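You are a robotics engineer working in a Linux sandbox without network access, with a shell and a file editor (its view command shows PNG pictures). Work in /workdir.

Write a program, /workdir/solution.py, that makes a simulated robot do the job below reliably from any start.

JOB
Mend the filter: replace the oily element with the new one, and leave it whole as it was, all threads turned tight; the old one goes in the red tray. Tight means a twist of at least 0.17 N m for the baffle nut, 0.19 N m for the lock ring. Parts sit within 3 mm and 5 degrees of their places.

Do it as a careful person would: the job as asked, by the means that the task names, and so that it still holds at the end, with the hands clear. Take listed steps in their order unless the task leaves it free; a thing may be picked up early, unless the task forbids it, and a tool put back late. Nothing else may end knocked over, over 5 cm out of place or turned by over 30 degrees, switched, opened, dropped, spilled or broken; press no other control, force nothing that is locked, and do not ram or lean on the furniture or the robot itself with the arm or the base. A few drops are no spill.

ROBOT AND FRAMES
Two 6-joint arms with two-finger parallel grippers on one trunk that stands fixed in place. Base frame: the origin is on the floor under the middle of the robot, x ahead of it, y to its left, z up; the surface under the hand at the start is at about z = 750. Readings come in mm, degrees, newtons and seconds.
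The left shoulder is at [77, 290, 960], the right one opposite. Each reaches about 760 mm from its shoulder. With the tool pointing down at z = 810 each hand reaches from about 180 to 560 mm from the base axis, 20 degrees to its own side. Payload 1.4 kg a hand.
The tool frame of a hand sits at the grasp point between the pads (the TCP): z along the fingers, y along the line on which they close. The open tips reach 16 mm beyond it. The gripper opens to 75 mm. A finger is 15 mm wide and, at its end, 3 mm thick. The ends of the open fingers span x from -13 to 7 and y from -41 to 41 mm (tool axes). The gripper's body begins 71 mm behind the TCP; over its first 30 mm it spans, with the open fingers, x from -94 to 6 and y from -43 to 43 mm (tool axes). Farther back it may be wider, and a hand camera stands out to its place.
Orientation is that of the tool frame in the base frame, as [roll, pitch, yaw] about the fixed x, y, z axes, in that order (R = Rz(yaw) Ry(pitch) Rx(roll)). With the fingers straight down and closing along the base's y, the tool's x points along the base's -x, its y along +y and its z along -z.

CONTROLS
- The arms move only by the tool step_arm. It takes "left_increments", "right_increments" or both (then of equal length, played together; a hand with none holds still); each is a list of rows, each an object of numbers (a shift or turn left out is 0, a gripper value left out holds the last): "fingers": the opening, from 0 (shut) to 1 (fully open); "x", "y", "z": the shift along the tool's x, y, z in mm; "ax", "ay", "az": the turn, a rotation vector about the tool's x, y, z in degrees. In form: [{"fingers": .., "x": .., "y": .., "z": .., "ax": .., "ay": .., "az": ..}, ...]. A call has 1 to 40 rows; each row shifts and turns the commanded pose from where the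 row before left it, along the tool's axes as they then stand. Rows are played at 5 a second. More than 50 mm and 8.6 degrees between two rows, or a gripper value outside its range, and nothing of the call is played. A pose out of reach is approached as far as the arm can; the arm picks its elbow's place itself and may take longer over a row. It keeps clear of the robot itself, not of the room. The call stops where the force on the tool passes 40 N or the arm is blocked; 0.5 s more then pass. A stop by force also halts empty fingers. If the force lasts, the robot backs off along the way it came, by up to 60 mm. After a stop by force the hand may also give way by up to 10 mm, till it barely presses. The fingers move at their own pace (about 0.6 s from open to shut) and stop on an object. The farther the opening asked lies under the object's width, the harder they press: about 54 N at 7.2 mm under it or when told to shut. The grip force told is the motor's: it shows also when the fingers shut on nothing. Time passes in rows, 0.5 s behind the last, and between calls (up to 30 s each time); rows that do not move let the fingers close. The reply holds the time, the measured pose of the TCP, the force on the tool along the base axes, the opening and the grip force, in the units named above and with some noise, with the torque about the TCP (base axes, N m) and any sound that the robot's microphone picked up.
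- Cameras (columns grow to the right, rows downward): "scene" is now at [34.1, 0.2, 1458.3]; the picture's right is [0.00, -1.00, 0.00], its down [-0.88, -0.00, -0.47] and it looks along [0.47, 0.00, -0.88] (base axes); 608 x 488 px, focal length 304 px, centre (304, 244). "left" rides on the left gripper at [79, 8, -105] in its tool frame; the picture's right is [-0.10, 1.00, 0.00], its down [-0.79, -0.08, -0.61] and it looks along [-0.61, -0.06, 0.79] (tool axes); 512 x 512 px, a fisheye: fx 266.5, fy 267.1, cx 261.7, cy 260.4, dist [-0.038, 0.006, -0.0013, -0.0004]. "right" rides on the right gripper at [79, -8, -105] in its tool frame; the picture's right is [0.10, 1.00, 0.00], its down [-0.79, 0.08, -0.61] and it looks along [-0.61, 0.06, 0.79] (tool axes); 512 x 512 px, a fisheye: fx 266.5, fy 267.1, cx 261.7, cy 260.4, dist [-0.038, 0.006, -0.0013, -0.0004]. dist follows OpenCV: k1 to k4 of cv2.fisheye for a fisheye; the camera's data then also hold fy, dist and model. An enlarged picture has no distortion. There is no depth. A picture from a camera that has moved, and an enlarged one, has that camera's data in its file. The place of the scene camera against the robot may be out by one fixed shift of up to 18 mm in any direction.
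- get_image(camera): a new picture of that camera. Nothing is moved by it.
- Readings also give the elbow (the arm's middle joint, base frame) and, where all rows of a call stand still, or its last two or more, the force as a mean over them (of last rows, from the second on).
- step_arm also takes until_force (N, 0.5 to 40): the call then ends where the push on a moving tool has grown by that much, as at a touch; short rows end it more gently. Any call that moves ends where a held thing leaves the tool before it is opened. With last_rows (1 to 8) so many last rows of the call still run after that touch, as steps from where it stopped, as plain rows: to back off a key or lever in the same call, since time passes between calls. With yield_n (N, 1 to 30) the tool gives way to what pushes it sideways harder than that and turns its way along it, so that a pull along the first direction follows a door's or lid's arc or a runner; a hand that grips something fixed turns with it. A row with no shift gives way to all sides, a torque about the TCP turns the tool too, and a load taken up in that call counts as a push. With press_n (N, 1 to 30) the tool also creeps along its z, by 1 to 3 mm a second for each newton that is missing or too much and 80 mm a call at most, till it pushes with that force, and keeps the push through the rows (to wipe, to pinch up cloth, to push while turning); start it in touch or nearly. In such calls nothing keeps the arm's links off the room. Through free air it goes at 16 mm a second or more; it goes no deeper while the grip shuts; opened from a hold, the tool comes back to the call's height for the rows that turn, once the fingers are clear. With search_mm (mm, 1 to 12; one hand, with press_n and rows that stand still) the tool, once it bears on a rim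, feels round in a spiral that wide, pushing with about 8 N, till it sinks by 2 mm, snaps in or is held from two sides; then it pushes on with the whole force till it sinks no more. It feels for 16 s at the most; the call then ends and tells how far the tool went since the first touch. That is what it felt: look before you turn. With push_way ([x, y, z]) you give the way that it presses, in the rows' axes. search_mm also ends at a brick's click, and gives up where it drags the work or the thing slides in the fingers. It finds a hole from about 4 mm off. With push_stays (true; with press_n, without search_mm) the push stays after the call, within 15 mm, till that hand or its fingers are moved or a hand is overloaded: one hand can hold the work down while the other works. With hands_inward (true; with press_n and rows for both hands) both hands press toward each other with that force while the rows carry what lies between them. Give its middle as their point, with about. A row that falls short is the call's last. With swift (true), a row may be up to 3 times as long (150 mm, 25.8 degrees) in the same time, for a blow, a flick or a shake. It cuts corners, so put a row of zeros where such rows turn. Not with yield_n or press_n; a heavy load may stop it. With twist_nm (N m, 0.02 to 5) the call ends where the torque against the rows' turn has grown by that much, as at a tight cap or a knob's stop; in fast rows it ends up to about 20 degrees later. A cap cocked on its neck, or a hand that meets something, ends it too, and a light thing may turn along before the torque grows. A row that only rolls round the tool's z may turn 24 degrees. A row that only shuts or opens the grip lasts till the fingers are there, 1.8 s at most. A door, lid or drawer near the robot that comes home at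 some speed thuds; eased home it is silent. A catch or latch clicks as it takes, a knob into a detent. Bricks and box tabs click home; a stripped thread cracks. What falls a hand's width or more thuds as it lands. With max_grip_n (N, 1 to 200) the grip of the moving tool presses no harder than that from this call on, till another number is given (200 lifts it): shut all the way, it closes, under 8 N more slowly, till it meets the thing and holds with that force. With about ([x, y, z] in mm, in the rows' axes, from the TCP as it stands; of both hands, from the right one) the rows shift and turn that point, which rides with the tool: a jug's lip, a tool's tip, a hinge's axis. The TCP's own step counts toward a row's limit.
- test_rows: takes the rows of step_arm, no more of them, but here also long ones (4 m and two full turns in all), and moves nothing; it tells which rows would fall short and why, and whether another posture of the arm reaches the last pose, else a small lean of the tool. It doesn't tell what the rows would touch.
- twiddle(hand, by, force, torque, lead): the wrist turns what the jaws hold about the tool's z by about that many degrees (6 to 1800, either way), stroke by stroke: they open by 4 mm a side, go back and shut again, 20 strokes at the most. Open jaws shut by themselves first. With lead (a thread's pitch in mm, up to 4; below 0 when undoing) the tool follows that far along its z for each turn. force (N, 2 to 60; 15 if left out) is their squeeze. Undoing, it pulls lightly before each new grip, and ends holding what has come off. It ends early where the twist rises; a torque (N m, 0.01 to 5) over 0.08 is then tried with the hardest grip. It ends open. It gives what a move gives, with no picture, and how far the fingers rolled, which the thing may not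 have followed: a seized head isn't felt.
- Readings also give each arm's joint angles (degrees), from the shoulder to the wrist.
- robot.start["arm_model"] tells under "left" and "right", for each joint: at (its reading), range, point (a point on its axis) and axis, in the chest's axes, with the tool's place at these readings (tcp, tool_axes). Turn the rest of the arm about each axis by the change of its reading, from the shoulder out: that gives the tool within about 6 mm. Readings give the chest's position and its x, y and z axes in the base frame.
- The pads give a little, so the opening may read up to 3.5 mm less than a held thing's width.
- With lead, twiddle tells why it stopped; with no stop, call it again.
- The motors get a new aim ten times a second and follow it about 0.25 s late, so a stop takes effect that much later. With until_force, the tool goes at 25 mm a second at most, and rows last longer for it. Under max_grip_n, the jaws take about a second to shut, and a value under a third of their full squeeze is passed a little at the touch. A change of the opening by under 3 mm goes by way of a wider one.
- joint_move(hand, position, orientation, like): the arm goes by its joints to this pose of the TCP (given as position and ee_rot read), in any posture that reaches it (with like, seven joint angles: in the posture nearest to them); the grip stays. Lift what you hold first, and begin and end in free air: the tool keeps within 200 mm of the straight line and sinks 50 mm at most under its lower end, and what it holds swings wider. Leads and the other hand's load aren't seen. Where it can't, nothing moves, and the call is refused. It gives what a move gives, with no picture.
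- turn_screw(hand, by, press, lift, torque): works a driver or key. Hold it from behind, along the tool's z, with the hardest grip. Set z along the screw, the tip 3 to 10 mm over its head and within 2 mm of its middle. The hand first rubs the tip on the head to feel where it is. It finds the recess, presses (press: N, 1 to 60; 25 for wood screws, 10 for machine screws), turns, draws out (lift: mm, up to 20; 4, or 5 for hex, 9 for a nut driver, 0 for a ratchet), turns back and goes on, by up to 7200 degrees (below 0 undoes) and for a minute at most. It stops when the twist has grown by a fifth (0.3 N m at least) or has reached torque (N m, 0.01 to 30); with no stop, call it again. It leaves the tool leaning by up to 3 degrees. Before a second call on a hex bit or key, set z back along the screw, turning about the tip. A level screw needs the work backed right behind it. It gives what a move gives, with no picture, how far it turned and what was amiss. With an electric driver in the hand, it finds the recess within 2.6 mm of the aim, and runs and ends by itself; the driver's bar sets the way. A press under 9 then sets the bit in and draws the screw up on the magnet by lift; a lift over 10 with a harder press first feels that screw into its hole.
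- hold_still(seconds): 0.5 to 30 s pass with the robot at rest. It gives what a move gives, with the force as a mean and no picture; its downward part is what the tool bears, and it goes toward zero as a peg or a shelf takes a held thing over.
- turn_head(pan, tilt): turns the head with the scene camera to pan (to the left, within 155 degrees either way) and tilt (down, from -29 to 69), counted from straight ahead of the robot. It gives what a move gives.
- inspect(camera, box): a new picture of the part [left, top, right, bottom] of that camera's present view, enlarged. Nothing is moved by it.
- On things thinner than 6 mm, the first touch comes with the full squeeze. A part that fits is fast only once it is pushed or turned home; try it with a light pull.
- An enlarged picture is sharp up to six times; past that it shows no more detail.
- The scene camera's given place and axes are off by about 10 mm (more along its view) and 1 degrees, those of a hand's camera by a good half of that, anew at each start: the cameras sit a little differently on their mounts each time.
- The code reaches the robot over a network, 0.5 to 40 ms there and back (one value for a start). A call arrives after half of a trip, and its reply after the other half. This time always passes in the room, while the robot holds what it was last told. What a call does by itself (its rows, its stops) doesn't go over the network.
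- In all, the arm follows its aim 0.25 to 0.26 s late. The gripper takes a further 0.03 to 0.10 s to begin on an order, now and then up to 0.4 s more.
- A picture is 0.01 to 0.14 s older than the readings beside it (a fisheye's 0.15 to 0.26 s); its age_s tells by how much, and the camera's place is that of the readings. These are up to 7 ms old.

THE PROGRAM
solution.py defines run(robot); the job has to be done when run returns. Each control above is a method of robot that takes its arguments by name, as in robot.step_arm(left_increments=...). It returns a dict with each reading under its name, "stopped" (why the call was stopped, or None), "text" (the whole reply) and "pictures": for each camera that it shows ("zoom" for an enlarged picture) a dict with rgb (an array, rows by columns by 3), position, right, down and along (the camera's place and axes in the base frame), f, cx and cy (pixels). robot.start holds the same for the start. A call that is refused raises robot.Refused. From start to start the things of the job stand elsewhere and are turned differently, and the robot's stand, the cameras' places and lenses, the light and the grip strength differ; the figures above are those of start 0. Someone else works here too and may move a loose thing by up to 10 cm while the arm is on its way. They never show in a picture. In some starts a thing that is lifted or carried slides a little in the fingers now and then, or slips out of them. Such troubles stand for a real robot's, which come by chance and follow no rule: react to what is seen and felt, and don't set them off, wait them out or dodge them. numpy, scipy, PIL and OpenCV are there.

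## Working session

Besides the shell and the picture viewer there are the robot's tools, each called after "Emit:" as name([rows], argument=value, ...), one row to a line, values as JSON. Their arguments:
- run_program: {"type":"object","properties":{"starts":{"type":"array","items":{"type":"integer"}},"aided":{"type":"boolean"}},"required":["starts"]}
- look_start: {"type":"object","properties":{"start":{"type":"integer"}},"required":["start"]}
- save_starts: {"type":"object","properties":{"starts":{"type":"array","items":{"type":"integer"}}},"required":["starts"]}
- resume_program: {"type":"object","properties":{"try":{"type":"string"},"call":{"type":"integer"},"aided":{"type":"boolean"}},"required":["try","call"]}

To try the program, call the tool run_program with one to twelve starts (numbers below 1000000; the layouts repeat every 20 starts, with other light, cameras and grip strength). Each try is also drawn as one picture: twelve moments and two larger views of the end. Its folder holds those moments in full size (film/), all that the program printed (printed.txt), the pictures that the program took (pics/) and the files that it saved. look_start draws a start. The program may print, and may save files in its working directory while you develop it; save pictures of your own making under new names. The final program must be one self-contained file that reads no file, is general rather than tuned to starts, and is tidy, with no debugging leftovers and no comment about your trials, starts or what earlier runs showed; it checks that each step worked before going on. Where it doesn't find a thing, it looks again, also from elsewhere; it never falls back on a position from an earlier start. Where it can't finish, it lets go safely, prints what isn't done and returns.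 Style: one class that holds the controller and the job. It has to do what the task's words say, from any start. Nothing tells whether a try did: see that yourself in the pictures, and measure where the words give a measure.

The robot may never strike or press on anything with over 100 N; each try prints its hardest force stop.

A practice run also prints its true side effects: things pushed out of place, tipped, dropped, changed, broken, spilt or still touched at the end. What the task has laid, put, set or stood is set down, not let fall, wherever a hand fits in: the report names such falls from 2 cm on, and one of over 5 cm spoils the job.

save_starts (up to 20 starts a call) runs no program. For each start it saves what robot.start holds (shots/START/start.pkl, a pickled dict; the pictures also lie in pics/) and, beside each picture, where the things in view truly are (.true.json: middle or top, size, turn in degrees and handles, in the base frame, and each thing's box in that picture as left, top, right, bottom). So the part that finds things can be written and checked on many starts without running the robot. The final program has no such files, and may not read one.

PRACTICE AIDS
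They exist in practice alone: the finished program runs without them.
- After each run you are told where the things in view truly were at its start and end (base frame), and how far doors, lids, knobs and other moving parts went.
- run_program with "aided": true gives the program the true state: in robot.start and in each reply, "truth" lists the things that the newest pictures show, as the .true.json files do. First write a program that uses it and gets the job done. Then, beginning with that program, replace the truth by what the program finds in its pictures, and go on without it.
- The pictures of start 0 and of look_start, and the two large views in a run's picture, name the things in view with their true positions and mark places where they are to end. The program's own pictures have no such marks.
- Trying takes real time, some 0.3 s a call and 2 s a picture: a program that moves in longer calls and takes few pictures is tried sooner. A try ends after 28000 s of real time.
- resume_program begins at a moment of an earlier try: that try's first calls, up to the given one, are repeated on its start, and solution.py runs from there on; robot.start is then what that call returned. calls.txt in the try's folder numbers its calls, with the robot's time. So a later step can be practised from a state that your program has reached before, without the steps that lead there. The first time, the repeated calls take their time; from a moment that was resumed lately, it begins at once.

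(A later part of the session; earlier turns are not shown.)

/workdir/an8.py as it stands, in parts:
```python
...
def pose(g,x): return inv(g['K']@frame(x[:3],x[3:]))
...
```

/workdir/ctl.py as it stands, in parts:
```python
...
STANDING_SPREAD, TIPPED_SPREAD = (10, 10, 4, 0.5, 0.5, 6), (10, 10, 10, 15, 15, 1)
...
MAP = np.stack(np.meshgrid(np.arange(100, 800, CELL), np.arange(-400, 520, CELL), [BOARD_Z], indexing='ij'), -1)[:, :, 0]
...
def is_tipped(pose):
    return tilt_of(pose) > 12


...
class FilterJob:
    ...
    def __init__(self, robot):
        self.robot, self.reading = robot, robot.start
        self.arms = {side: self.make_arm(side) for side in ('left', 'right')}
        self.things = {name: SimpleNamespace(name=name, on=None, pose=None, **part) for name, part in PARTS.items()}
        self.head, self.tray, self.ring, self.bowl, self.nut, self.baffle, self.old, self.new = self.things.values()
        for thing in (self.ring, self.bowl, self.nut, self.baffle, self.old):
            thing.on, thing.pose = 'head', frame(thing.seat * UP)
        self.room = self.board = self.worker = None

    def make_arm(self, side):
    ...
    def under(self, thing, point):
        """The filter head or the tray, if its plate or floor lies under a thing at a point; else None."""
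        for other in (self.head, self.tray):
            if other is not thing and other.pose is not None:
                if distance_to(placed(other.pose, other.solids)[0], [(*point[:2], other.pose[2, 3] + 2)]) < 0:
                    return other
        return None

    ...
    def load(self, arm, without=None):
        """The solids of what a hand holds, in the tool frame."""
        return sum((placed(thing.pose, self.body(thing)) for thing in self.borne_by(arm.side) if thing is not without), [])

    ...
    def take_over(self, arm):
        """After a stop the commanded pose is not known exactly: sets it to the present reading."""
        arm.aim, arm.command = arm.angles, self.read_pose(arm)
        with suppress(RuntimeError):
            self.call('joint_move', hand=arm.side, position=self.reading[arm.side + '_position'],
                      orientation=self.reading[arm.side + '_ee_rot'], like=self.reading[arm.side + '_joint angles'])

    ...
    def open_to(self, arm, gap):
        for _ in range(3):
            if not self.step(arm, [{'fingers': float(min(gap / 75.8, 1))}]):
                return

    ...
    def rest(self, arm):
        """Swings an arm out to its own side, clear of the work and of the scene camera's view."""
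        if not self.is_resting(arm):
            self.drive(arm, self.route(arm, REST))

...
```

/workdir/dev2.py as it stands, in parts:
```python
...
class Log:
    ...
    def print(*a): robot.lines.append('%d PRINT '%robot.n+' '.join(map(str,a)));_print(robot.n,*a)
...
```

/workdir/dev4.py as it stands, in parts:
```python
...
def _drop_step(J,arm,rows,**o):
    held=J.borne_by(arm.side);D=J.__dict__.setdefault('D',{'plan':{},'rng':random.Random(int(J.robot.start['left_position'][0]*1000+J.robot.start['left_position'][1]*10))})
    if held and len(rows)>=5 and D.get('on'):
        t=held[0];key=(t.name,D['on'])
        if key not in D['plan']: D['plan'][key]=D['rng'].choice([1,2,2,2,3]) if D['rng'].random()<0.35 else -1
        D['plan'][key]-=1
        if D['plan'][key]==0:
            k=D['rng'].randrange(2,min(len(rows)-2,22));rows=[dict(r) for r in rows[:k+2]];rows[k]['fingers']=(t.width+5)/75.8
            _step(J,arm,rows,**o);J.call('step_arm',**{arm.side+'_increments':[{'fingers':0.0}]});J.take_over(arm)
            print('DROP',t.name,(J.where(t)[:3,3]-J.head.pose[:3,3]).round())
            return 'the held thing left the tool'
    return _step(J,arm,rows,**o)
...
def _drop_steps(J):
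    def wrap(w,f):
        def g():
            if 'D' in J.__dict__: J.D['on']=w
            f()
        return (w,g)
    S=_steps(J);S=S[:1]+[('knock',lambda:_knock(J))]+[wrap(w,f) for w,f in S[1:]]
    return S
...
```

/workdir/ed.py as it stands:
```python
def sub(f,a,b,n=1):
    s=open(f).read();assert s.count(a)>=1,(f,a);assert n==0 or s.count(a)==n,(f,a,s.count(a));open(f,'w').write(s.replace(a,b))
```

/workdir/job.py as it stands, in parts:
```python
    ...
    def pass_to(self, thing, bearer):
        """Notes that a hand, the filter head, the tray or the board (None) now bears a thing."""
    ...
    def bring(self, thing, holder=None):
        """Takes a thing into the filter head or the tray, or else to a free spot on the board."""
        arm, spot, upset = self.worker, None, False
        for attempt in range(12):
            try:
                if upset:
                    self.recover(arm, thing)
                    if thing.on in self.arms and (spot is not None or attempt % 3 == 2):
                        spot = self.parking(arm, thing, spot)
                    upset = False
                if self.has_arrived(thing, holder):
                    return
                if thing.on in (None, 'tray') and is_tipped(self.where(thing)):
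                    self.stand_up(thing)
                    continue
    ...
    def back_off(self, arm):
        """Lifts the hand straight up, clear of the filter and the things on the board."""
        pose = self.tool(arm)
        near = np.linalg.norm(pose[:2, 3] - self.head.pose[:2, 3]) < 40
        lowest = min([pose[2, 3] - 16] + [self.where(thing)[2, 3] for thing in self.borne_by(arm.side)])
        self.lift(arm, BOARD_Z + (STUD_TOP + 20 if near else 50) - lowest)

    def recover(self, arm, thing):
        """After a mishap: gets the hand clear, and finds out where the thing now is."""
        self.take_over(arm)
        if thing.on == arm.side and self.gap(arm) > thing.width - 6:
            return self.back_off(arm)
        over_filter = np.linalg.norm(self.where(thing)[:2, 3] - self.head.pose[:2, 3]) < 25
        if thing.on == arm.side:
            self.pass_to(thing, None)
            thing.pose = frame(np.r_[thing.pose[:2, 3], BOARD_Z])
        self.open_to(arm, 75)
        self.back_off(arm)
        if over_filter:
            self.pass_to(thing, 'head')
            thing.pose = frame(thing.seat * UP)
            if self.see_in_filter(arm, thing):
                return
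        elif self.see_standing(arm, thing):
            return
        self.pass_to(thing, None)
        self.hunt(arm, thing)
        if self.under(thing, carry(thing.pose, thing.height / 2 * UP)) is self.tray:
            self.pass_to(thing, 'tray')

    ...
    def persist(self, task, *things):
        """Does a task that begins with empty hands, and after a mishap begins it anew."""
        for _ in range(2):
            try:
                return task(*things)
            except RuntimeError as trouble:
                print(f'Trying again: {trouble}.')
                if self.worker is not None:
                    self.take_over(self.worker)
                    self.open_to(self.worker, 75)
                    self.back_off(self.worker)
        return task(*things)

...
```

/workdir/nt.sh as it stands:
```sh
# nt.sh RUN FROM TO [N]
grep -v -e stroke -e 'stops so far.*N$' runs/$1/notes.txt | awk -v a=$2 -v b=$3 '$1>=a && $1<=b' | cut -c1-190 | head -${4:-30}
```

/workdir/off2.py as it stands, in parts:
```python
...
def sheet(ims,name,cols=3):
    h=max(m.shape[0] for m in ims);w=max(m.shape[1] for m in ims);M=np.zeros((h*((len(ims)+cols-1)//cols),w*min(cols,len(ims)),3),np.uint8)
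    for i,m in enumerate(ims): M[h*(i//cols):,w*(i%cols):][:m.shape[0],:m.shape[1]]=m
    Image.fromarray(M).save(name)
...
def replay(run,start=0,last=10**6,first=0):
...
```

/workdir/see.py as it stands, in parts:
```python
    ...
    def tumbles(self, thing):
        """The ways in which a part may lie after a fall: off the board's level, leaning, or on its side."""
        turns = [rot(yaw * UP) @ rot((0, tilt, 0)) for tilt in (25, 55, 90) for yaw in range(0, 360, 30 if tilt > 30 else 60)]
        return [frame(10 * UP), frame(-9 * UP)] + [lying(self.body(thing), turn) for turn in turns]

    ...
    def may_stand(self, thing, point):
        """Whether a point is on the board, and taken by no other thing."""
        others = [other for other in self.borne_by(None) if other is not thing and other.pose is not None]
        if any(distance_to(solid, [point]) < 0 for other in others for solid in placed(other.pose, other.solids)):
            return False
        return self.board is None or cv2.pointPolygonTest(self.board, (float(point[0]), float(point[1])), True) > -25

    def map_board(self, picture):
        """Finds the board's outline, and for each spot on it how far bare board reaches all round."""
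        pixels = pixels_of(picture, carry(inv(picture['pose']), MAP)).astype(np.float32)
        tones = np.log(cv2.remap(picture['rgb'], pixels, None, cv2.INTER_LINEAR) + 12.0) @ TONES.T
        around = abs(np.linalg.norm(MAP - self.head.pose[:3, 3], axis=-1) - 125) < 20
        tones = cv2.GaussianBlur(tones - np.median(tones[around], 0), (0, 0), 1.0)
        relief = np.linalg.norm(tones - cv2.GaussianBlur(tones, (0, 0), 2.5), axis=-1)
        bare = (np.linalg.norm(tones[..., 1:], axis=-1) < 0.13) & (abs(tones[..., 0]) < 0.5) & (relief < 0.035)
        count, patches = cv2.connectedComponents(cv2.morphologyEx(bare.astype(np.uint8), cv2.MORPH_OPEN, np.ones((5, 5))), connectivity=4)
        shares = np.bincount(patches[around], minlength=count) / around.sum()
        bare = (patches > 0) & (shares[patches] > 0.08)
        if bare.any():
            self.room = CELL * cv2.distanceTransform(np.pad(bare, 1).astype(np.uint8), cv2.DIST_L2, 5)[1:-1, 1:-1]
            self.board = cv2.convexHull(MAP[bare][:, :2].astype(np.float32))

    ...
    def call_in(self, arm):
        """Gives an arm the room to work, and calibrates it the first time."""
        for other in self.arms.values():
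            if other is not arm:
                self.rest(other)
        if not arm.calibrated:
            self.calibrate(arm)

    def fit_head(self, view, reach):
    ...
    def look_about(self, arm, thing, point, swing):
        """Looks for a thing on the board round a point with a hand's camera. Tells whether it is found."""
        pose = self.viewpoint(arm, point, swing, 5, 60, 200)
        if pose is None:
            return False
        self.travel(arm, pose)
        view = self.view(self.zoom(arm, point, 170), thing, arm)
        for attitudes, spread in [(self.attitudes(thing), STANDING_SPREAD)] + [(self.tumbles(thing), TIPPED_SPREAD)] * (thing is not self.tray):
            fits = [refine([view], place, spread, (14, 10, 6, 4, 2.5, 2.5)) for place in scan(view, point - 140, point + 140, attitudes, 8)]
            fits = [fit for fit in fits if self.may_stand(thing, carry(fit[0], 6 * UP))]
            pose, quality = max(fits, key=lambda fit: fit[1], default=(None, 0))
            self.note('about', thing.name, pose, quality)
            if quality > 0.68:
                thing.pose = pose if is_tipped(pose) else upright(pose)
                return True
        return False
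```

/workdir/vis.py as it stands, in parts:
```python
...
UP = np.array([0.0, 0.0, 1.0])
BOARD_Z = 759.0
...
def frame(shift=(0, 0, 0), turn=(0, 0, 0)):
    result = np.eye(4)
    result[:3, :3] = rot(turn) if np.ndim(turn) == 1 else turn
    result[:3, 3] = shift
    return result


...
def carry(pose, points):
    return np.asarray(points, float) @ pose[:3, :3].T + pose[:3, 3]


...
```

```bash
cd /workdir && sh nt.sh 032_start132 120 265 60 | cut -c1-200
```

```text
121 179s held new element [ 0.4 -0.8 -0.1][-0.5  0.   0. ] 0.68 TRUE [331.0, -40.0, 44.0] tilt 0 rel [ -42. -150.] est rel [ -42.1 -151.3   44.3]
127 PRINT KNOCK 37.0
132 192s stands new element [ 373.9 -103.2  759. ][ 0. -0.  0.] 0.00 TRUE [805.0, 7.0, -13.0] tilt 90 rel [ 432. -103.] est rel [  -6.1 -219.3    0. ]
135 197s about new element [ 386.3 -216.2  760.2][-0.  0. -0.] 0.22 TRUE [805.0, 7.0, -13.0] tilt 90 rel [ 432. -103.] est rel [   6.3 -332.4    1.2]
135 197s about new element [ 394.5 -207.7  770.9][  76.4   21.1 -131.9] 0.44 TRUE [805.0, 7.0, -13.0] tilt 90 rel [ 432. -103.] est rel [  14.5 -323.9   11.9]
140 204s about new element [ 491.7 -128.8  758.7][-0.  0.  0.] 0.38 TRUE [805.0, 7.0, -13.0] tilt 90 rel [ 432. -103.] est rel [ 111.7 -245.    -0.3]
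140 204s about new element [ 486.7 -128.   765.3][-12.3  23.2  58.8] 0.38 TRUE [805.0, 7.0, -13.0] tilt 90 rel [ 432. -103.] est rel [ 106.7 -244.1    6.3]
147 213s spot new element [ 399.7 -241.5  759. ][-0.  0. -0.] 0.12 TRUE [805.0, 7.0, -13.0] tilt 90 rel [ 432. -103.] est rel [  19.7 -357.7   -0. ]
149 213s spot new element [ 362.9 -198.1  759. ][ 0. -0. -0.] 0.18 TRUE [805.0, 7.0, -13.0] tilt 90 rel [ 432. -103.] est rel [ -17.1 -314.3   -0. ]
151 213s spot new element [574.9  88.9 759. ][-0. -0. -0.] 0.05 TRUE [805.0, 7.0, -13.0] tilt 90 rel [ 432. -103.] est rel [194.9 -27.3  -0. ]
156 220s about new element [185.3  -6.7 759.2][ 0. -0.  0.] 0.29 TRUE [805.0, 7.0, -13.0] tilt 90 rel [ 432. -103.] est rel [-194.7 -122.9    0.2]
156 220s about new element [203.9 102.4 773.7][-35.1  86.3  34. ] 0.71 TRUE [805.0, 7.0, -13.0] tilt 90 rel [ 432. -103.] est rel [-176.1  -13.8   14.7]
159 PRINT Trying again: no hand can stand the new element up.
163 227s stands new element [204.2 102.  772. ][-34.9  86.4  33.8] 0.23 TRUE [805.0, 7.0, -13.0] tilt 90 rel [ 432. -103.] est rel [-175.8  -14.1   13. ]
168 230s about new element [203.1 112.  758.4][-0. -0. -0.] 0.30 TRUE [805.0, 7.0, -13.0] tilt 90 rel [ 432. -103.] est rel [-176.9   -4.2   -0.6]
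168 230s about new element [211.8 118.2 773.9][  98.2   39.4 -105. ] 0.80 TRUE [805.0, 7.0, -13.0] tilt 90 rel [ 432. -103.] est rel [-168.2    2.1   14.9]
172 PRINT Trying again: no hand can stand the new element up.
176 237s stands new element [212.5 117.2 772.5][ 100.4   40.8 -102.8] 0.00 TRUE [805.0, 7.0, -13.0] tilt 90 rel [ 432. -103.] est rel [-167.5    1.    13.5]
181 239s about new element [201.  109.9 758.9][ 0.  0. -0.] 0.32 TRUE [805.0, 7.0, -13.0] tilt 90 rel [ 432. -103.] est rel [-179.    -6.3   -0.1]
181 239s about new element [202.3 107.5 772.4][-37.3  87.3  34.9] 0.70 TRUE [805.0, 7.0, -13.0] tilt 90 rel [ 432. -103.] est rel [-177.7   -8.6   13.4]
182 PRINT Trying again: no hand can stand the new element up.
190 250s stands new element [203.3 106.7 775.5][-40.4  98.7  30.2] 0.67 TRUE [805.0, 7.0, -13.0] tilt 90 rel [ 432. -103.] est rel [-176.7   -9.5   16.5]
191 PRINT Trying again: no hand can stand the new element up.
199 256s stands new element [200.9 109.  782.6][-36.3 105.   20.9] 0.00 TRUE [805.0, 7.0, -13.0] tilt 90 rel [ 432. -103.] est rel [-179.1   -7.2   23.6]
204 259s about new element [208.5 118.  758.7][-0. -0.  0.] 0.31 TRUE [805.0, 7.0, -13.0] tilt 90 rel [ 432. -103.] est rel [-171.5    1.9   -0.3]
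204 259s about new element [212.  118.3 773.7][  98.3   39.6 -104.7] 0.78 TRUE [805.0, 7.0, -13.0] tilt 90 rel [ 432. -103.] est rel [-168.     2.1   14.7]
219 277s mount right [ 6.6  0.3 -0.4][ 0.2 -0.5 -0.3] 0.84
223 284s sight right [-2.5  8.9  5.8][ 1.7 -2.5 -1.4] 0.91
226 288s sight right [ 1.9 -1.5  0.4][-0.1 -0.1  0.1] 0.91
229 293s sight right [ 2.6 -0.8 -0.2][-0.1 -0.1  0.2] 0.88
232 298s sight right [-1.2 -1.3  1.2][ 0.1  0.1 -0.1] 0.86
237 303s sight right [-1.9  1.1 -0.7][ 0.3  0.1 -0.1] 0.86
241 307s sight right [ 0.7 -0.2 -0.9][ 0.2 -0.1  0.1] 0.87
252 PRINT Trying again: the right hand has no clear way.
256 310s stands new element [212.  118.3 773.7][  98.3   39.6 -104.7] 0.00 TRUE [805.0, 7.0, -13.0] tilt 90 rel [ 432. -103.] est rel [-168.     2.1   14.7]
259 step_arm says: left hand out of reach, approached as far as the arm can: row 16 (row 16: the arm would meet the other arm; short by 9.0 mm and 3.0 degrees)
260 PRINT Trying again: the left hand fell short (out of reach).
264 318s stands new element [212.  118.3 773.7][  98.3   39.6 -104.7] 0.00 TRUE [805.0, 7.0, -13.0] tilt 90 rel [ 432. -103.] est rel [-168.     2.1   14.7]
```

```bash
cd /workdir && python3 - <<'EOF'
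exec(open('off2.py').read())
L=load('runs/032_start132')
sheet([L[n][2]['pictures']['zoom']['rgb'] for n in (168,190)],'v/a.png',2)
EOF
cat > p6.py <<'EOF'
from ed import sub
sub('ctl.py','''SimpleNamespace(name=name, on=None, pose=None, **part)''','''SimpleNamespace(name=name, on=None, pose=None, fallen=False, **part)''')
sub('ctl.py','''        self.room = self.board = self.worker = None
''','''        self.room = self.board = self.worker = self.active = None
''')
sub('see.py','''                self.rest(other)
        if not arm.calibrated:
''','''                self.rest(other)
        self.active = arm
        if not arm.calibrated:
''')
sub('see.py','''[(self.tumbles(thing), TIPPED_SPREAD)] * (thing is not self.tray):''','''[(self.tumbles(thing), TIPPED_SPREAD)] * thing.fallen:''')
sub('see.py','''            fits = [fit for fit in fits if self.may_stand(thing, carry(fit[0], 6 * UP))]
''','''            fits = [fit for fit in fits if self.may_stand(thing, carry(fit[0], 6 * UP)) and not self.may_be_label(thing, fit[0])]
''')
sub('see.py','''    def map_board(self, picture):
''','''    def may_be_label(self, thing, pose):
        """Whether a part that seems to lie on its side is at a spot where the board was never bare."""
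        middle = carry(pose, thing.height / 2 * UP)
        cell = np.linalg.norm(MAP - middle, axis=-1).argmin()
        return is_tipped(pose) and self.room.flat[cell] <= 0 and self.under(thing, middle) is None

    def map_board(self, picture):
''')
sub('job.py','''            self.pass_to(thing, None)
            thing.pose = frame(np.r_[thing.pose[:2, 3], BOARD_Z])
''','''            self.pass_to(thing, None)
            thing.pose, thing.fallen = frame(np.r_[thing.pose[:2, 3], BOARD_Z]), True
''')
sub('job.py','''        arm, spot, upset = self.worker, None, False
        for attempt in range(12):
            try:
                if upset:
''','''        spot, upset = None, False
        for attempt in range(12):
            try:
                arm = self.active
                if upset:
''')
sub('job.py','''                if self.worker is not None:
                    self.take_over(self.worker)
                    self.open_to(self.worker, 75)
                    self.back_off(self.worker)
''','''                if self.active is not None:
                    self.take_over(self.active)
                    self.open_to(self.active, 75)
                    self.back_off(self.active)
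''')
EOF
python3 p6.py
```

```text
Traceback (most recent call last):
  File "<stdin>", line 3, in <module>
KeyError: 'zoom'
```

View /workdir/v/a.png

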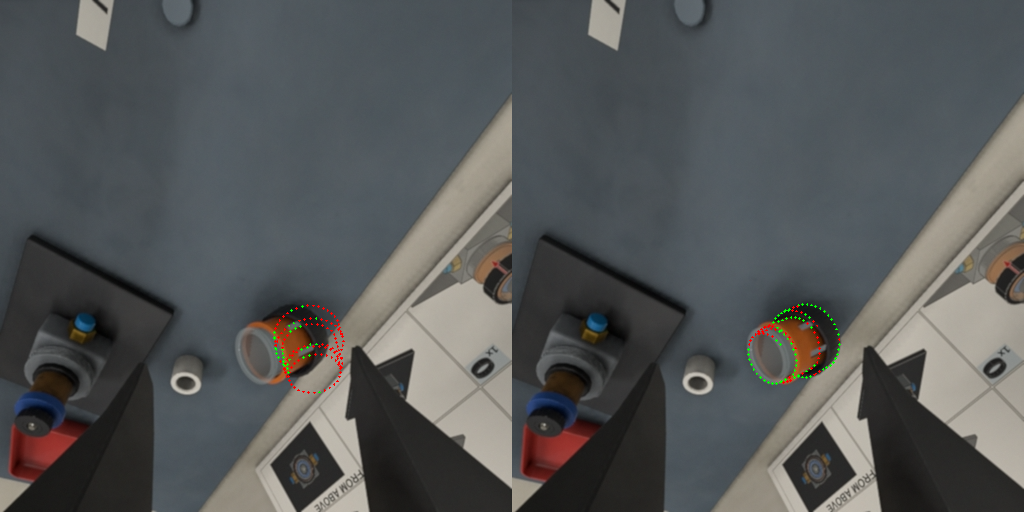

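```bash
cd /workdir && python3 - <<'EOF'
exec(open('off2.py').read())
L=load('runs/032_start132')
sheet([cv2.resize(L[n][2]['pictures']['zoom']['rgb'],None,fx=.7,fy=.7) for n in range(164,191) if 'zoom' in L[n][2]['pictures']][:4:3],'v/a.png',2)
EOF
```

```text
(no output)
```

View /workdir/v/a.png

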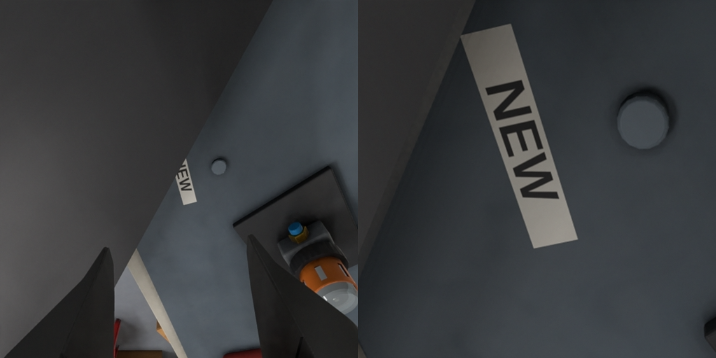

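```bash
cd /workdir && sed -i "s/S=_steps(J);S=S\[:1\]+\[('knock',lambda:_knock(J))\]+/S=_steps(J);S=S[:1]+/" dev4.py && sed -i "s/D\['rng'\].choice(\[1,2,2,2,3\])/D['rng'].choice([2,2,3,3,3,4,5])/" dev4.py && tail -4 dev4.py && cat vis.py ctl.py see.py job.py dev2.py dev4.py > solution.py && python3 -c "import solution" && mkdir -p bak/v033 && cp vis.py ctl.py see.py job.py bak/v033/ && python3 - <<'EOF'
exec(open('off2.py').read())
J,o=replay('runs/030_start201',0,60)
print(J.robot.lines[-1],J.active.side)
EOF
```

```text
        return (w,g)
    S=_steps(J);S=S[:1]+[wrap(w,f) for w,f in S[1:]]
    return S
FilterJob.steps=_drop_steps
replay ended Stop(60, 'step_arm')
59 121s stroke lock ring -0.10 58.70 left
```

Emit:
run_program(starts=[140,141,142,143,144,145,146,148,149,153,156,157], aided=true)

```text
start 140: the program ran to its end; ended at 666 s after 312 calls; force stops 0; side effects: none; picture: runs/033_start140/film.png
truly, at the start (base frame, mm): filter head middle [368.0, 60.0, 812.0], turned -80.0 degrees; new element middle [479.0, 135.0, 772.0], turned 27.0 degrees; baffle middle [368.0, 60.0, 849.0], turned -80.0 degrees; filter bowl middle [368.0, 60.0, 843.0], turned -80.0 degrees; bowl guard middle [368.0, 60.0, 838.0], turned -80.0 degrees; baffle nut middle [368.0, 60.0, 859.0], turned -80.0 degrees; lock ring middle [368.0, 60.0, 813.0], turned -80.0 degrees; red tray top [562.0, -158.0, 763.0], turned -46.0 degrees; filter kit board middle [445.0, 35.0, 757.0], turned -46.0 degrees; scrap tray middle [562.0, -158.0, 771.0], turned -46.0 degrees; air filter leaflet middle [564.0, 326.0, 883.0], turned -45.0 degrees
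truly, at the end (base frame, mm): filter head middle [368.0, 60.0, 812.0], turned -80.0 degrees; new element middle [479.0, 135.0, 772.0], turned 27.0 degrees; baffle middle [399.0, -95.0, 763.0], turned -93.0 degrees; filter bowl middle [349.0, 235.0, 789.0], turned -56.0 degrees; bowl guard middle [350.0, 235.0, 784.0], turned -56.0 degrees; baffle nut middle [445.0, 199.0, 765.0], turned 142.0 degrees; lock ring middle [350.0, 234.0, 769.0], turned 159.0 degrees; oily element middle [503.0, -21.0, 772.0], turned -93.0 degrees; red tray top [562.0, -159.0, 763.0], turned -46.0 degrees; air filter leaflet middle [564.0, 326.0, 883.0], turned -45.0 degrees; batch press air lever middle [294.0, 746.0, 794.0], turned to 0.0 degrees (shut 90.0, open 0.0); scrap tray middle [562.0, -159.0, 771.0], turned -46.0 degrees
truly, parts that move: batch press air lever turns from 90 (shut) to 0 (open) degrees: 0 at the start, 0 to 0 on the way, 0 at the end
274 DROP oily element [ -1.  -1. 109.]
274 Trying again: the right hand fell short (the held thing left the tool).
298 Stopped: 'types.SimpleNamespace' object has no attribute 'height'. Not done: put the oily element in the red tray; put in the new element; put the baffle back; put the baffle nut back; tighten the baffle nut; put back the bowl with its guard and ring; tighten the lock ring.

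start 141: the program ran to its end; ended at 1190 s after 563 calls; force stops 0; side effects: none; picture: runs/033_start141/film.png
truly, at the start (base frame, mm): filter head middle [366.0, 65.0, 812.0], turned -44.0 degrees; new element middle [364.0, 214.0, 772.0], turned -1.0 degrees; baffle middle [366.0, 65.0, 849.0], turned -44.0 degrees; filter bowl middle [366.0, 65.0, 843.0], turned -44.0 degrees; bowl guard middle [366.0, 65.0, 838.0], turned -44.0 degrees; baffle nut middle [366.0, 65.0, 859.0], turned -44.0 degrees; lock ring middle [366.0, 65.0, 813.0], turned -44.0 degrees; red tray top [549.0, -147.0, 763.0], turned -46.0 degrees; filter kit board middle [432.0, 46.0, 757.0], turned -46.0 degrees; air filter leaflet middle [615.0, 304.0, 883.0], turned -45.0 degrees; scrap tray middle [549.0, -147.0, 771.0], turned -46.0 degrees
truly, at the end (base frame, mm): filter head middle [367.0, 65.0, 812.0], turned -44.0 degrees; new element middle [367.0, 64.0, 832.0], turned -23.0 degrees; baffle middle [367.0, 65.0, 849.0], turned -45.0 degrees; filter bowl middle [366.0, 65.0, 843.0], turned -46.0 degrees; bowl guard middle [367.0, 65.0, 838.0], turned -45.0 degrees; baffle nut middle [367.0, 65.0, 859.0], turned 148.0 degrees; lock ring middle [367.0, 65.0, 813.0], turned -178.0 degrees; oily element middle [553.0, -143.0, 776.0], turned -58.0 degrees; red tray top [549.0, -147.0, 763.0], turned -46.0 degrees; batch press air lever middle [329.0, 711.0, 794.0], turned to 0.0 degrees (shut 90.0, open 0.0); air filter leaflet middle [615.0, 304.0, 883.0], turned -45.0 degrees
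truly, parts that move: batch press air lever turns from 90 (shut) to 0 (open) degrees: 0 at the start, 0 to 0 on the way, 0 at the end
106 DROP bowl [-55. 240.  37.]
106 Trying again: the left hand fell short (the held thing left the tool).
222 DROP baffle [134.  73.  15.]
222 Trying again: the left hand fell short (the held thing left the tool).
294 DROP new element [ -5. 151.  36.]
294 Trying again: the left hand fell short (the held thing left the tool).
472 The baffle nut is tight: 0.44 N m at the wrist.
557 The lock ring is tight: 0.42 N m at the wrist.
558 The filter has its new element and is closed tight; the oily one is in the red tray.

start 142: the program ran to its end; ended at 1167 s after 615 calls; force stops 0; side effects: none; picture: runs/033_start142/film.png
truly, at the start (base frame, mm): filter head middle [310.0, 142.0, 812.0], turned -42.0 degrees; new element middle [209.0, 258.0, 772.0], turned 43.0 degrees; baffle middle [310.0, 142.0, 849.0], turned -42.0 degrees; filter bowl middle [310.0, 142.0, 843.0], turned -42.0 degrees; bowl guard middle [310.0, 142.0, 838.0], turned -42.0 degrees; baffle nut middle [310.0, 142.0, 859.0], turned -42.0 degrees; lock ring middle [310.0, 142.0, 813.0], turned -42.0 degrees; red tray top [448.0, -56.0, 763.0], turned -45.0 degrees; filter kit board middle [329.0, 135.0, 757.0], turned -45.0 degrees; scrap tray middle [448.0, -56.0, 771.0], turned -45.0 degrees; air filter leaflet middle [509.0, 410.0, 883.0], turned -45.0 degrees
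truly, at the end (base frame, mm): filter head middle [310.0, 142.0, 812.0], turned -43.0 degrees; new element middle [309.0, 143.0, 832.0], turned 48.0 degrees; baffle middle [310.0, 143.0, 849.0], turned -43.0 degrees; filter bowl middle [309.0, 143.0, 843.0], turned -42.0 degrees; bowl guard middle [310.0, 142.0, 838.0], turned -42.0 degrees; baffle nut middle [310.0, 142.0, 859.0], turned 128.0 degrees; lock ring middle [310.0, 142.0, 813.0], turned 171.0 degrees; oily element middle [455.0, -58.0, 776.0], turned -3.0 degrees; red tray top [448.0, -56.0, 763.0], turned -45.0 degrees; air filter leaflet middle [509.0, 410.0, 883.0], turned -45.0 degrees; filter kit board middle [329.0, 135.0, 757.0], turned -45.0 degrees; piping chart middle [628.0, 572.0, 867.0], turned -45.0 degrees
204 DROP baffle nut [ -0.   1. 135.]
204 Trying again: the left hand fell short (the held thing left the tool).
274 DROP oily element [ -1.   1. 127.]
274 Trying again: the left hand fell short (the held thing left the tool).
512 The baffle nut is tight: 0.45 N m at the wrist.
609 The lock ring is tight: 0.57 N m at the wrist.
610 The filter has its new element and is closed tight; the oily one is in the red tray.

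start 143: the program ran to its end; ended at 1072 s after 550 calls; force stops 0; side effects: none; picture: runs/033_start143/film.png
truly, at the start (base frame, mm): filter head middle [434.0, 57.0, 812.0], turned -56.0 degrees; new element middle [355.0, 233.0, 772.0], turned -86.0 degrees; filter bowl middle [434.0, 57.0, 843.0], turned -56.0 degrees; bowl guard middle [434.0, 57.0, 838.0], turned -56.0 degrees; baffle nut middle [434.0, 57.0, 859.0], turned -56.0 degrees; lock ring middle [434.0, 57.0, 813.0], turned -56.0 degrees; red tray top [544.0, -79.0, 763.0], turned -45.0 degrees; filter kit board middle [425.0, 112.0, 757.0], turned -45.0 degrees; scrap tray middle [544.0, -79.0, 771.0], turned -45.0 degrees; air filter leaflet middle [617.0, 370.0, 883.0], turned -45.0 degrees
truly, at the end (base frame, mm): filter head middle [434.0, 57.0, 812.0], turned -56.0 degrees; new element middle [434.0, 57.0, 832.0], turned -106.0 degrees; baffle middle [434.0, 57.0, 849.0], turned -48.0 degrees; filter bowl middle [450.0, 225.0, 789.0], turned -34.0 degrees; bowl guard middle [450.0, 225.0, 784.0], turned -33.0 degrees; baffle nut middle [434.0, 57.0, 859.0], turned -73.0 degrees; lock ring middle [451.0, 225.0, 769.0], turned 179.0 degrees; oily element middle [549.0, -81.0, 776.0], turned -61.0 degrees; red tray top [544.0, -79.0, 763.0], turned -45.0 degrees; air filter leaflet middle [617.0, 370.0, 883.0], turned -45.0 degrees; filter kit board middle [425.0, 112.0, 757.0], turned -45.0 degrees; batch press air lever middle [329.0, 782.0, 794.0], turned to 0.0 degrees (shut 90.0, open 0.0)
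truly, parts that move: batch press air lever turns from 90 (shut) to 0 (open) degrees: 0 at the start, 0 to 0 on the way, 0 at the end
199 DROP baffle nut [-101.   65.  111.]
199 Trying again: the left hand fell short (the held thing left the tool).
302 DROP baffle [ -2.   1. 114.]
302 Trying again: the left hand fell short (the held thing left the tool).
345 Trying again: the baffle nut does not sit right.
363 Trying again: the fingers missed the baffle nut.
395 Trying again: the baffle nut does not sit right.
442 Trying again: no hand can stand the baffle nut up.
494 Trying again: no hand can stand the baffle nut up.
546 Stopped: the baffle nut was not found. Not done: put the baffle nut back; tighten the baffle nut; put back the bowl with its guard and ring; tighten the lock ring.

start 144: the program ran to its end; ended at 1158 s after 550 calls; force stops 0; side effects: none; picture: runs/033_start144/film.png
truly, at the start (base frame, mm): filter head middle [440.0, 68.0, 812.0], turned -52.0 degrees; new element middle [434.0, 261.0, 772.0], turned -135.0 degrees; baffle middle [440.0, 68.0, 849.0], turned -52.0 degrees; filter bowl middle [440.0, 68.0, 843.0], turned -52.0 degrees; bowl guard middle [440.0, 68.0, 838.0], turned -52.0 degrees; baffle nut middle [440.0, 68.0, 859.0], turned -52.0 degrees; lock ring middle [440.0, 68.0, 813.0], turned -52.0 degrees; red tray top [587.0, -91.0, 763.0], turned -44.0 degrees; filter kit board middle [464.0, 99.0, 757.0], turned -44.0 degrees; scrap tray middle [587.0, -91.0, 771.0], turned -44.0 degrees; air filter leaflet middle [650.0, 339.0, 883.0], turned -45.0 degrees
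truly, at the end (base frame, mm): filter head middle [440.0, 68.0, 812.0], turned -52.0 degrees; new element middle [440.0, 68.0, 832.0], turned -162.0 degrees; baffle middle [439.0, 68.0, 849.0], turned -51.0 degrees; filter bowl middle [440.0, 68.0, 843.0], turned -55.0 degrees; bowl guard middle [440.0, 68.0, 838.0], turned -55.0 degrees; baffle nut middle [440.0, 68.0, 859.0], turned 125.0 degrees; lock ring middle [440.0, 68.0, 813.0], turned 160.0 degrees; oily element middle [586.0, -87.0, 776.0], turned -49.0 degrees; red tray top [587.0, -91.0, 763.0], turned -44.0 degrees; batch press air lever middle [365.0, 746.0, 794.0], turned to 0.0 degrees (shut 90.0, open 0.0); air filter leaflet middle [650.0, 339.0, 883.0], turned -45.0 degrees; filter kit board middle [464.0, 99.0, 757.0], turned -44.0 degrees
truly, parts that move: batch press air lever turns from 90 (shut) to 0 (open) degrees: 0 at the start, 0 to 0 on the way, 0 at the end
225 DROP baffle [ 67. 148.  20.]
225 Trying again: the left hand fell short (the held thing left the tool).
465 The baffle nut is tight: 0.43 N m at the wrist.
482 DROP bowl [ -1.   0. 115.]
482 Trying again: the left hand fell short (the held thing left the tool).
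544 The lock ring is tight: 0.43 N m at the wrist.
545 The filter has its new element and is closed tight; the oily one is in the red tray.

start 145: the program ran to its end; ended at 582 s after 275 calls; force stops 0; side effects: none; picture: runs/033_start145/film.png
truly, at the start (base frame, mm): filter head middle [353.0, 146.0, 812.0], turned -54.0 degrees; new element middle [265.0, 288.0, 772.0], turned 54.0 degrees; baffle middle [353.0, 146.0, 849.0], turned -54.0 degrees; filter bowl middle [353.0, 146.0, 843.0], turned -54.0 degrees; bowl guard middle [353.0, 146.0, 838.0], turned -54.0 degrees; baffle nut middle [353.0, 146.0, 859.0], turned -54.0 degrees; lock ring middle [353.0, 146.0, 813.0], turned -54.0 degrees; red tray top [522.0, -96.0, 763.0], turned -43.0 degrees; filter kit board middle [397.0, 92.0, 757.0], turned -43.0 degrees; scrap tray middle [522.0, -96.0, 771.0], turned -43.0 degrees; air filter leaflet middle [580.0, 339.0, 883.0], turned -45.0 degrees
truly, at the end (base frame, mm): filter head middle [353.0, 146.0, 812.0], turned -54.0 degrees; new element middle [265.0, 288.0, 772.0], turned 54.0 degrees; baffle middle [353.0, 146.0, 849.0], turned -54.0 degrees; filter bowl middle [378.0, -28.0, 789.0], turned -73.0 degrees; bowl guard middle [378.0, -28.0, 784.0], turned -73.0 degrees; baffle nut middle [181.0, 226.0, 765.0], turned 164.0 degrees; lock ring middle [378.0, -28.0, 769.0], turned 146.0 degrees; red tray top [522.0, -96.0, 763.0], turned -43.0 degrees; air filter leaflet middle [580.0, 339.0, 883.0], turned -45.0 degrees; batch press air lever middle [294.0, 746.0, 794.0], turned to 0.0 degrees (shut 90.0, open 0.0); filter kit board middle [397.0, 92.0, 757.0], turned -43.0 degrees
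truly, parts that move: batch press air lever turns from 90 (shut) to 0 (open) degrees: 0 at the start, 0 to 0 on the way, 0 at the end
102 DROP bowl [  23. -173.   40.]
102 Trying again: the left hand fell short (the held thing left the tool).
190 DROP baffle nut [ -2.   1. 133.]
190 Trying again: the left hand fell short (the held thing left the tool).
231 Trying again: no hand can stand the baffle nut up.
235 Trying again: no hand can stand the baffle nut up.
239 Trying again: no hand can stand the baffle nut up.
243 Trying again: no hand can stand the baffle nut up.
247 Trying again: no hand can stand the baffle nut up.
251 Trying again: no hand can stand the baffle nut up.
255 Trying again: no hand can stand the baffle nut up.
259 Trying again: no hand can stand the baffle nut up.
263 Trying again: no hand can stand the baffle nut up.
267 Trying again: no hand can stand the baffle nut up.
271 Trying again: no hand can stand the baffle nut up.
271 Stopped: the baffle nut could not be brought to its place. Not done: take off the baffle nut; take off the baffle; put the oily element in the red tray; put in the new element; put the baffle back; put the baffle nut back; tighten the baffle nut; put back the bowl with its guard and ring; tighten the lock ring.

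start 146: the program ran to its end; ended at 1252 s after 609 calls; force stops 0; side effects: none; picture: runs/033_start146/film.png
truly, at the start (base frame, mm): filter head middle [445.0, 95.0, 812.0], turned -13.0 degrees; new element middle [395.0, 264.0, 772.0], turned -36.0 degrees; filter bowl middle [445.0, 95.0, 843.0], turned -13.0 degrees; bowl guard middle [445.0, 95.0, 838.0], turned -13.0 degrees; baffle nut middle [445.0, 95.0, 859.0], turned -13.0 degrees; lock ring middle [445.0, 95.0, 813.0], turned -13.0 degrees; red tray top [545.0, -49.0, 763.0], turned -45.0 degrees; filter kit board middle [424.0, 141.0, 757.0], turned -45.0 degrees; air filter leaflet middle [565.0, 400.0, 883.0], turned -44.0 degrees; scrap tray middle [545.0, -49.0, 771.0], turned -45.0 degrees
truly, at the end (base frame, mm): filter head middle [446.0, 95.0, 812.0], turned -13.0 degrees; new element middle [446.0, 95.0, 832.0], turned -58.0 degrees; baffle middle [445.0, 94.0, 849.0], turned -13.0 degrees; filter bowl middle [445.0, 95.0, 843.0], turned -13.0 degrees; bowl guard middle [445.0, 95.0, 838.0], turned -13.0 degrees; baffle nut middle [446.0, 95.0, 859.0], turned 172.0 degrees; lock ring middle [446.0, 95.0, 813.0], turned -156.0 degrees; oily element middle [550.0, -49.0, 776.0], turned 6.0 degrees; red tray top [546.0, -49.0, 763.0], turned -45.0 degrees; air filter leaflet middle [565.0, 400.0, 883.0], turned -44.0 degrees; filter kit board middle [424.0, 141.0, 757.0], turned -45.0 degrees
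293 DROP new element [-58. 169.  45.]
293 Trying again: the left hand fell short (the held thing left the tool).
342 DROP baffle [-145.   12.  101.]
342 Trying again: the left hand fell short (the held thing left the tool).
386 DROP baffle nut [ 27. 152.  32.]
386 Trying again: the left hand fell short (the held thing left the tool).
509 The baffle nut is tight: 0.36 N m at the wrist.
603 The lock ring is tight: 0.51 N m at the wrist.
604 The filter has its new element and is closed tight; the oily one is in the red tray.

start 148: the program ran to its end; ended at 902 s after 501 calls; force stops 0; side effects: none; picture: runs/033_start148/film.png
truly, at the start (base frame, mm): filter head middle [373.0, 85.0, 812.0], turned -38.0 degrees; new element middle [258.0, 284.0, 772.0], turned 116.0 degrees; baffle middle [373.0, 85.0, 849.0], turned -38.0 degrees; filter bowl middle [373.0, 85.0, 843.0], turned -38.0 degrees; bowl guard middle [373.0, 85.0, 838.0], turned -38.0 degrees; baffle nut middle [373.0, 85.0, 859.0], turned -38.0 degrees; lock ring middle [373.0, 85.0, 813.0], turned -38.0 degrees; red tray top [505.0, -101.0, 763.0], turned -45.0 degrees; filter kit board middle [384.0, 89.0, 757.0], turned -45.0 degrees; scrap tray middle [505.0, -101.0, 771.0], turned -45.0 degrees; air filter leaflet middle [544.0, 375.0, 883.0], turned -45.0 degrees
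truly, at the end (base frame, mm): filter head middle [374.0, 84.0, 812.0], turned -38.0 degrees; new element middle [373.0, 84.0, 832.0], turned 86.0 degrees; baffle middle [373.0, 85.0, 849.0], turned -38.0 degrees; filter bowl middle [368.0, 218.0, 789.0], turned -18.0 degrees; bowl guard middle [368.0, 218.0, 784.0], turned -18.0 degrees; baffle nut middle [296.0, 94.0, 775.0], turned -143.0 degrees; lock ring middle [367.0, 218.0, 769.0], turned -166.0 degrees; oily element middle [494.0, -97.0, 776.0], turned -41.0 degrees; red tray top [488.0, -99.0, 763.0], turned -47.0 degrees; air filter leaflet middle [544.0, 375.0, 883.0], turned -45.0 degrees; filter kit board middle [384.0, 89.0, 757.0], turned -45.0 degrees; batch press air lever middle [258.0, 782.0, 794.0], turned to 0.0 degrees (shut 90.0, open 0.0); scrap tray middle [488.0, -99.0, 771.0], turned -47.0 degrees
truly, parts that move: batch press air lever turns from 90 (shut) to 0 (open) degrees: 0 at the start, 0 to 0 on the way, 0 at the end
102 DROP bowl [-20. 173. 121.]
102 Trying again: the left hand fell short (the held thing left the tool).
195 DROP baffle nut [ -1.   2. 134.]
195 Trying again: the left hand fell short (the held thing left the tool).
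389 DROP baffle nut [ 0.  1. 97.]
389 Trying again: the left hand fell short (the held thing left the tool).
421 Trying again: the fingers missed the baffle nut.
429 Trying again: no hand can take the baffle nut where it has to go.
436 Trying again: no hand can take the baffle nut where it has to go.
446 Trying again: no hand can stand the baffle nut up.
450 Trying again: no hand can stand the baffle nut up.
454 Trying again: no hand can stand the baffle nut up.
458 Trying again: no hand can stand the baffle nut up.
469 Trying again: no hand can stand the baffle nut up.
480 Trying again: the baffle nut is not where it was.
487 Trying again: no hand can take the baffle nut where it has to go.
497 Trying again: no hand can take the baffle nut where it has to go.
497 Stopped: the baffle nut could not be brought to its place. Not done: put the baffle nut back; tighten the baffle nut; put back the bowl with its guard and ring; tighten the lock ring.

start 149: the program ran to its end; ended at 1241 s after 574 calls; force stops 0; side effects: none; picture: runs/033_start149/film.png
truly, at the start (base frame, mm): filter head middle [488.0, 50.0, 812.0], turned 2.0 degrees; new element middle [420.0, 181.0, 772.0], turned 89.0 degrees; filter bowl middle [488.0, 50.0, 843.0], turned 2.0 degrees; bowl guard middle [488.0, 50.0, 838.0], turned 2.0 degrees; baffle nut middle [488.0, 50.0, 859.0], turned 2.0 degrees; lock ring middle [488.0, 50.0, 813.0], turned 2.0 degrees; red tray top [630.0, -161.0, 763.0], turned -45.0 degrees; filter kit board middle [510.0, 30.0, 757.0], turned -45.0 degrees; scrap tray middle [630.0, -161.0, 771.0], turned -45.0 degrees; air filter leaflet middle [686.0, 304.0, 883.0], turned -45.0 degrees
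truly, at the end (base frame, mm): filter head middle [489.0, 50.0, 812.0], turned 2.0 degrees; new element middle [488.0, 49.0, 832.0], turned 76.0 degrees; baffle middle [488.0, 50.0, 849.0], turned 2.0 degrees; filter bowl middle [488.0, 50.0, 843.0], turned 2.0 degrees; bowl guard middle [489.0, 50.0, 838.0], turned 2.0 degrees; baffle nut middle [489.0, 50.0, 859.0], turned -172.0 degrees; lock ring middle [489.0, 50.0, 813.0], turned -143.0 degrees; oily element middle [634.0, -156.0, 776.0], turned 1.0 degrees; red tray top [630.0, -161.0, 763.0], turned -45.0 degrees; batch press air lever middle [400.0, 711.0, 794.0], turned to 0.0 degrees (shut 90.0, open 0.0)
truly, parts that move: batch press air lever turns from 90 (shut) to 0 (open) degrees: 0 at the start, 0 to 0 on the way, 0 at the end
99 DROP bowl [-2.  2. 98.]
99 Trying again: the left hand fell short (the held thing left the tool).
226 DROP baffle nut [-158.   -4.   -0.]
226 Trying again: the left hand fell short (the held thing left the tool).
477 The baffle nut is tight: 0.50 N m at the wrist.
569 The lock ring is tight: 0.42 N m at the wrist.
570 The filter has its new element and is closed tight; the oily one is in the red tray.

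start 153: the program ran to its end; ended at 951 s after 553 calls; force stops 0; side effects: none; picture: runs/033_start153/film.png
truly, at the start (base frame, mm): filter head middle [458.0, -122.0, 812.0], turned -50.0 degrees; new element middle [506.0, 45.0, 772.0], turned 13.0 degrees; filter bowl middle [458.0, -122.0, 843.0], turned -50.0 degrees; bowl guard middle [458.0, -122.0, 838.0], turned -50.0 degrees; baffle nut middle [458.0, -122.0, 859.0], turned -50.0 degrees; lock ring middle [458.0, -122.0, 813.0], turned -50.0 degrees; red tray top [584.0, -256.0, 763.0], turned -47.0 degrees; filter kit board middle [470.0, -61.0, 757.0], turned -47.0 degrees; scrap tray middle [584.0, -256.0, 771.0], turned -47.0 degrees; air filter leaflet middle [580.0, 268.0, 883.0], turned -45.0 degrees
truly, at the end (base frame, mm): filter head middle [458.0, -122.0, 812.0], turned -50.0 degrees; new element middle [458.0, -122.0, 832.0], turned -1.0 degrees; baffle middle [458.0, -123.0, 849.0], turned -51.0 degrees; filter bowl middle [364.0, 26.0, 789.0], turned -27.0 degrees; bowl guard middle [364.0, 26.0, 784.0], turned -27.0 degrees; baffle nut middle [381.0, -115.0, 775.0], turned 43.0 degrees; lock ring middle [364.0, 26.0, 769.0], turned -171.0 degrees; oily element middle [586.0, -255.0, 776.0], turned -20.0 degrees; red tray top [584.0, -256.0, 763.0], turned -47.0 degrees; batch press air lever middle [294.0, 676.0, 794.0], turned to 0.0 degrees (shut 90.0, open 0.0); air filter leaflet middle [580.0, 268.0, 883.0], turned -45.0 degrees; scrap tray middle [584.0, -256.0, 771.0], turned -47.0 degrees
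truly, parts that move: batch press air lever turns from 90 (shut) to 0 (open) degrees: 0 at the start, 0 to 0 on the way, 0 at the end
104 DROP bowl [-92. 149.  15.]
104 Trying again: the right hand fell short (the held thing left the tool).
195 DROP baffle nut [-74.  40. 128.]
195 Trying again: the right hand fell short (the held thing left the tool).
315 Trying again: no hand can take the baffle nut where it has to go.
337 Trying again: no hand can take the baffle nut where it has to go.
359 Trying again: no hand can take the baffle nut where it has to go.
381 Trying again: no hand can take the baffle nut where it has to go.
403 Trying again: no hand can take the baffle nut where it has to go.
425 Trying again: no hand can take the baffle nut where it has to go.
447 Trying again: no hand can take the baffle nut where it has to go.
467 Trying again: no hand can take the baffle nut where it has to go.
489 Trying again: no hand can take the baffle nut where it has to go.
507 Trying again: no hand can take the baffle nut where it has to go.
529 Trying again: no hand can take the baffle nut where it has to go.
551 Trying again: no hand can take the baffle nut where it has to go.
551 Stopped: the baffle nut could not be brought to its place. Not done: put the baffle nut back; tighten the baffle nut; put back the bowl with its guard and ring; tighten the lock ring.

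start 156: the program ran to its end; ended at 1209 s after 599 calls; force stops 0; side effects: none; picture: runs/033_start156/film.png
truly, at the start (base frame, mm): filter head middle [396.0, 22.0, 812.0], turned -53.0 degrees; new element middle [291.0, 137.0, 772.0], turned 28.0 degrees; baffle middle [396.0, 22.0, 849.0], turned -53.0 degrees; filter bowl middle [396.0, 22.0, 843.0], turned -53.0 degrees; bowl guard middle [396.0, 22.0, 838.0], turned -53.0 degrees; baffle nut middle [396.0, 22.0, 859.0], turned -53.0 degrees; lock ring middle [396.0, 22.0, 813.0], turned -53.0 degrees; red tray top [505.0, -159.0, 763.0], turned -46.0 degrees; filter kit board middle [388.0, 34.0, 757.0], turned -46.0 degrees; scrap tray middle [505.0, -159.0, 771.0], turned -46.0 degrees; air filter leaflet middle [509.0, 339.0, 883.0], turned -45.0 degrees
truly, at the end (base frame, mm): filter head middle [397.0, 21.0, 812.0], turned -53.0 degrees; new element middle [397.0, 21.0, 832.0], turned 23.0 degrees; baffle middle [396.0, 22.0, 849.0], turned -90.0 degrees; filter bowl middle [397.0, 22.0, 843.0], turned -53.0 degrees; bowl guard middle [397.0, 21.0, 838.0], turned -54.0 degrees; baffle nut middle [397.0, 21.0, 859.0], turned 120.0 degrees; lock ring middle [397.0, 21.0, 813.0], turned 162.0 degrees; oily element middle [507.0, -156.0, 776.0], turned -146.0 degrees; red tray top [506.0, -159.0, 763.0], turned -46.0 degrees; air filter leaflet middle [509.0, 339.0, 883.0], turned -45.0 degrees; piping chart middle [628.0, 501.0, 867.0], turned -45.0 degrees; scrap tray middle [506.0, -159.0, 771.0], turned -46.0 degrees
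truly, parts that move: batch press air lever turns from 90 (shut) to 0 (open) degrees: 0 at the start, 0 to 0 on the way, 0 at the end
226 DROP baffle [-138.   44.  100.]
226 Trying again: the left hand fell short (the held thing left the tool).
275 DROP oily element [ 68. -97. 119.]
275 Trying again: the right hand fell short (the held thing left the tool).
282 Trying again: no hand can stand the oily element up.
286 Trying again: no hand can stand the oily element up.
341 DROP new element [ -2.   0. 117.]
341 Trying again: the left hand fell short (the held thing left the tool).
504 The baffle nut is tight: 0.46 N m at the wrist.
593 The lock ring is tight: 0.78 N m at the wrist.
594 The filter has its new element and is closed tight; the oily one is in the red tray.

start 157: the program ran to its end; ended at 1153 s after 545 calls; force stops 0; side effects: none; picture: runs/033_start157/film.png
truly, at the start (base frame, mm): filter head middle [427.0, 54.0, 812.0], turned -52.0 degrees; new element middle [487.0, 139.0, 772.0], turned 12.0 degrees; filter bowl middle [427.0, 54.0, 843.0], turned -52.0 degrees; bowl guard middle [427.0, 54.0, 838.0], turned -52.0 degrees; lock ring middle [427.0, 54.0, 813.0], turned -52.0 degrees; red tray top [551.0, -61.0, 763.0], turned -43.0 degrees; filter kit board middle [423.0, 126.0, 757.0], turned -43.0 degrees; scrap tray middle [551.0, -61.0, 771.0], turned -43.0 degrees; air filter leaflet middle [598.0, 363.0, 883.0], turned -45.0 degrees
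truly, at the end (base frame, mm): filter head middle [427.0, 53.0, 812.0], turned -52.0 degrees; new element middle [427.0, 53.0, 832.0], turned -25.0 degrees; baffle middle [426.0, 53.0, 849.0], turned -52.0 degrees; filter bowl middle [427.0, 54.0, 843.0], turned -52.0 degrees; bowl guard middle [428.0, 54.0, 838.0], turned -52.0 degrees; baffle nut middle [427.0, 53.0, 859.0], turned 108.0 degrees; lock ring middle [427.0, 53.0, 813.0], turned 164.0 degrees; oily element middle [557.0, -62.0, 776.0], turned -28.0 degrees; red tray top [551.0, -61.0, 763.0], turned -43.0 degrees; air filter leaflet middle [598.0, 363.0, 883.0], turned -45.0 degrees; filter kit board middle [423.0, 126.0, 757.0], turned -43.0 degrees; batch press air lever middle [329.0, 782.0, 794.0], turned to 0.0 degrees (shut 90.0, open 0.0)
truly, parts that move: batch press air lever turns from 90 (shut) to 0 (open) degrees: 0 at the start, 0 to 0 on the way, 0 at the end
323 DROP baffle nut [ 11. 157.  42.]
323 Trying again: the left hand fell short (the held thing left the tool).
451 The baffle nut is tight: 0.43 N m at the wrist.
539 The lock ring is tight: 0.55 N m at the wrist.
540 The filter has its new element and is closed tight; the oily one is in the red tray.
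```

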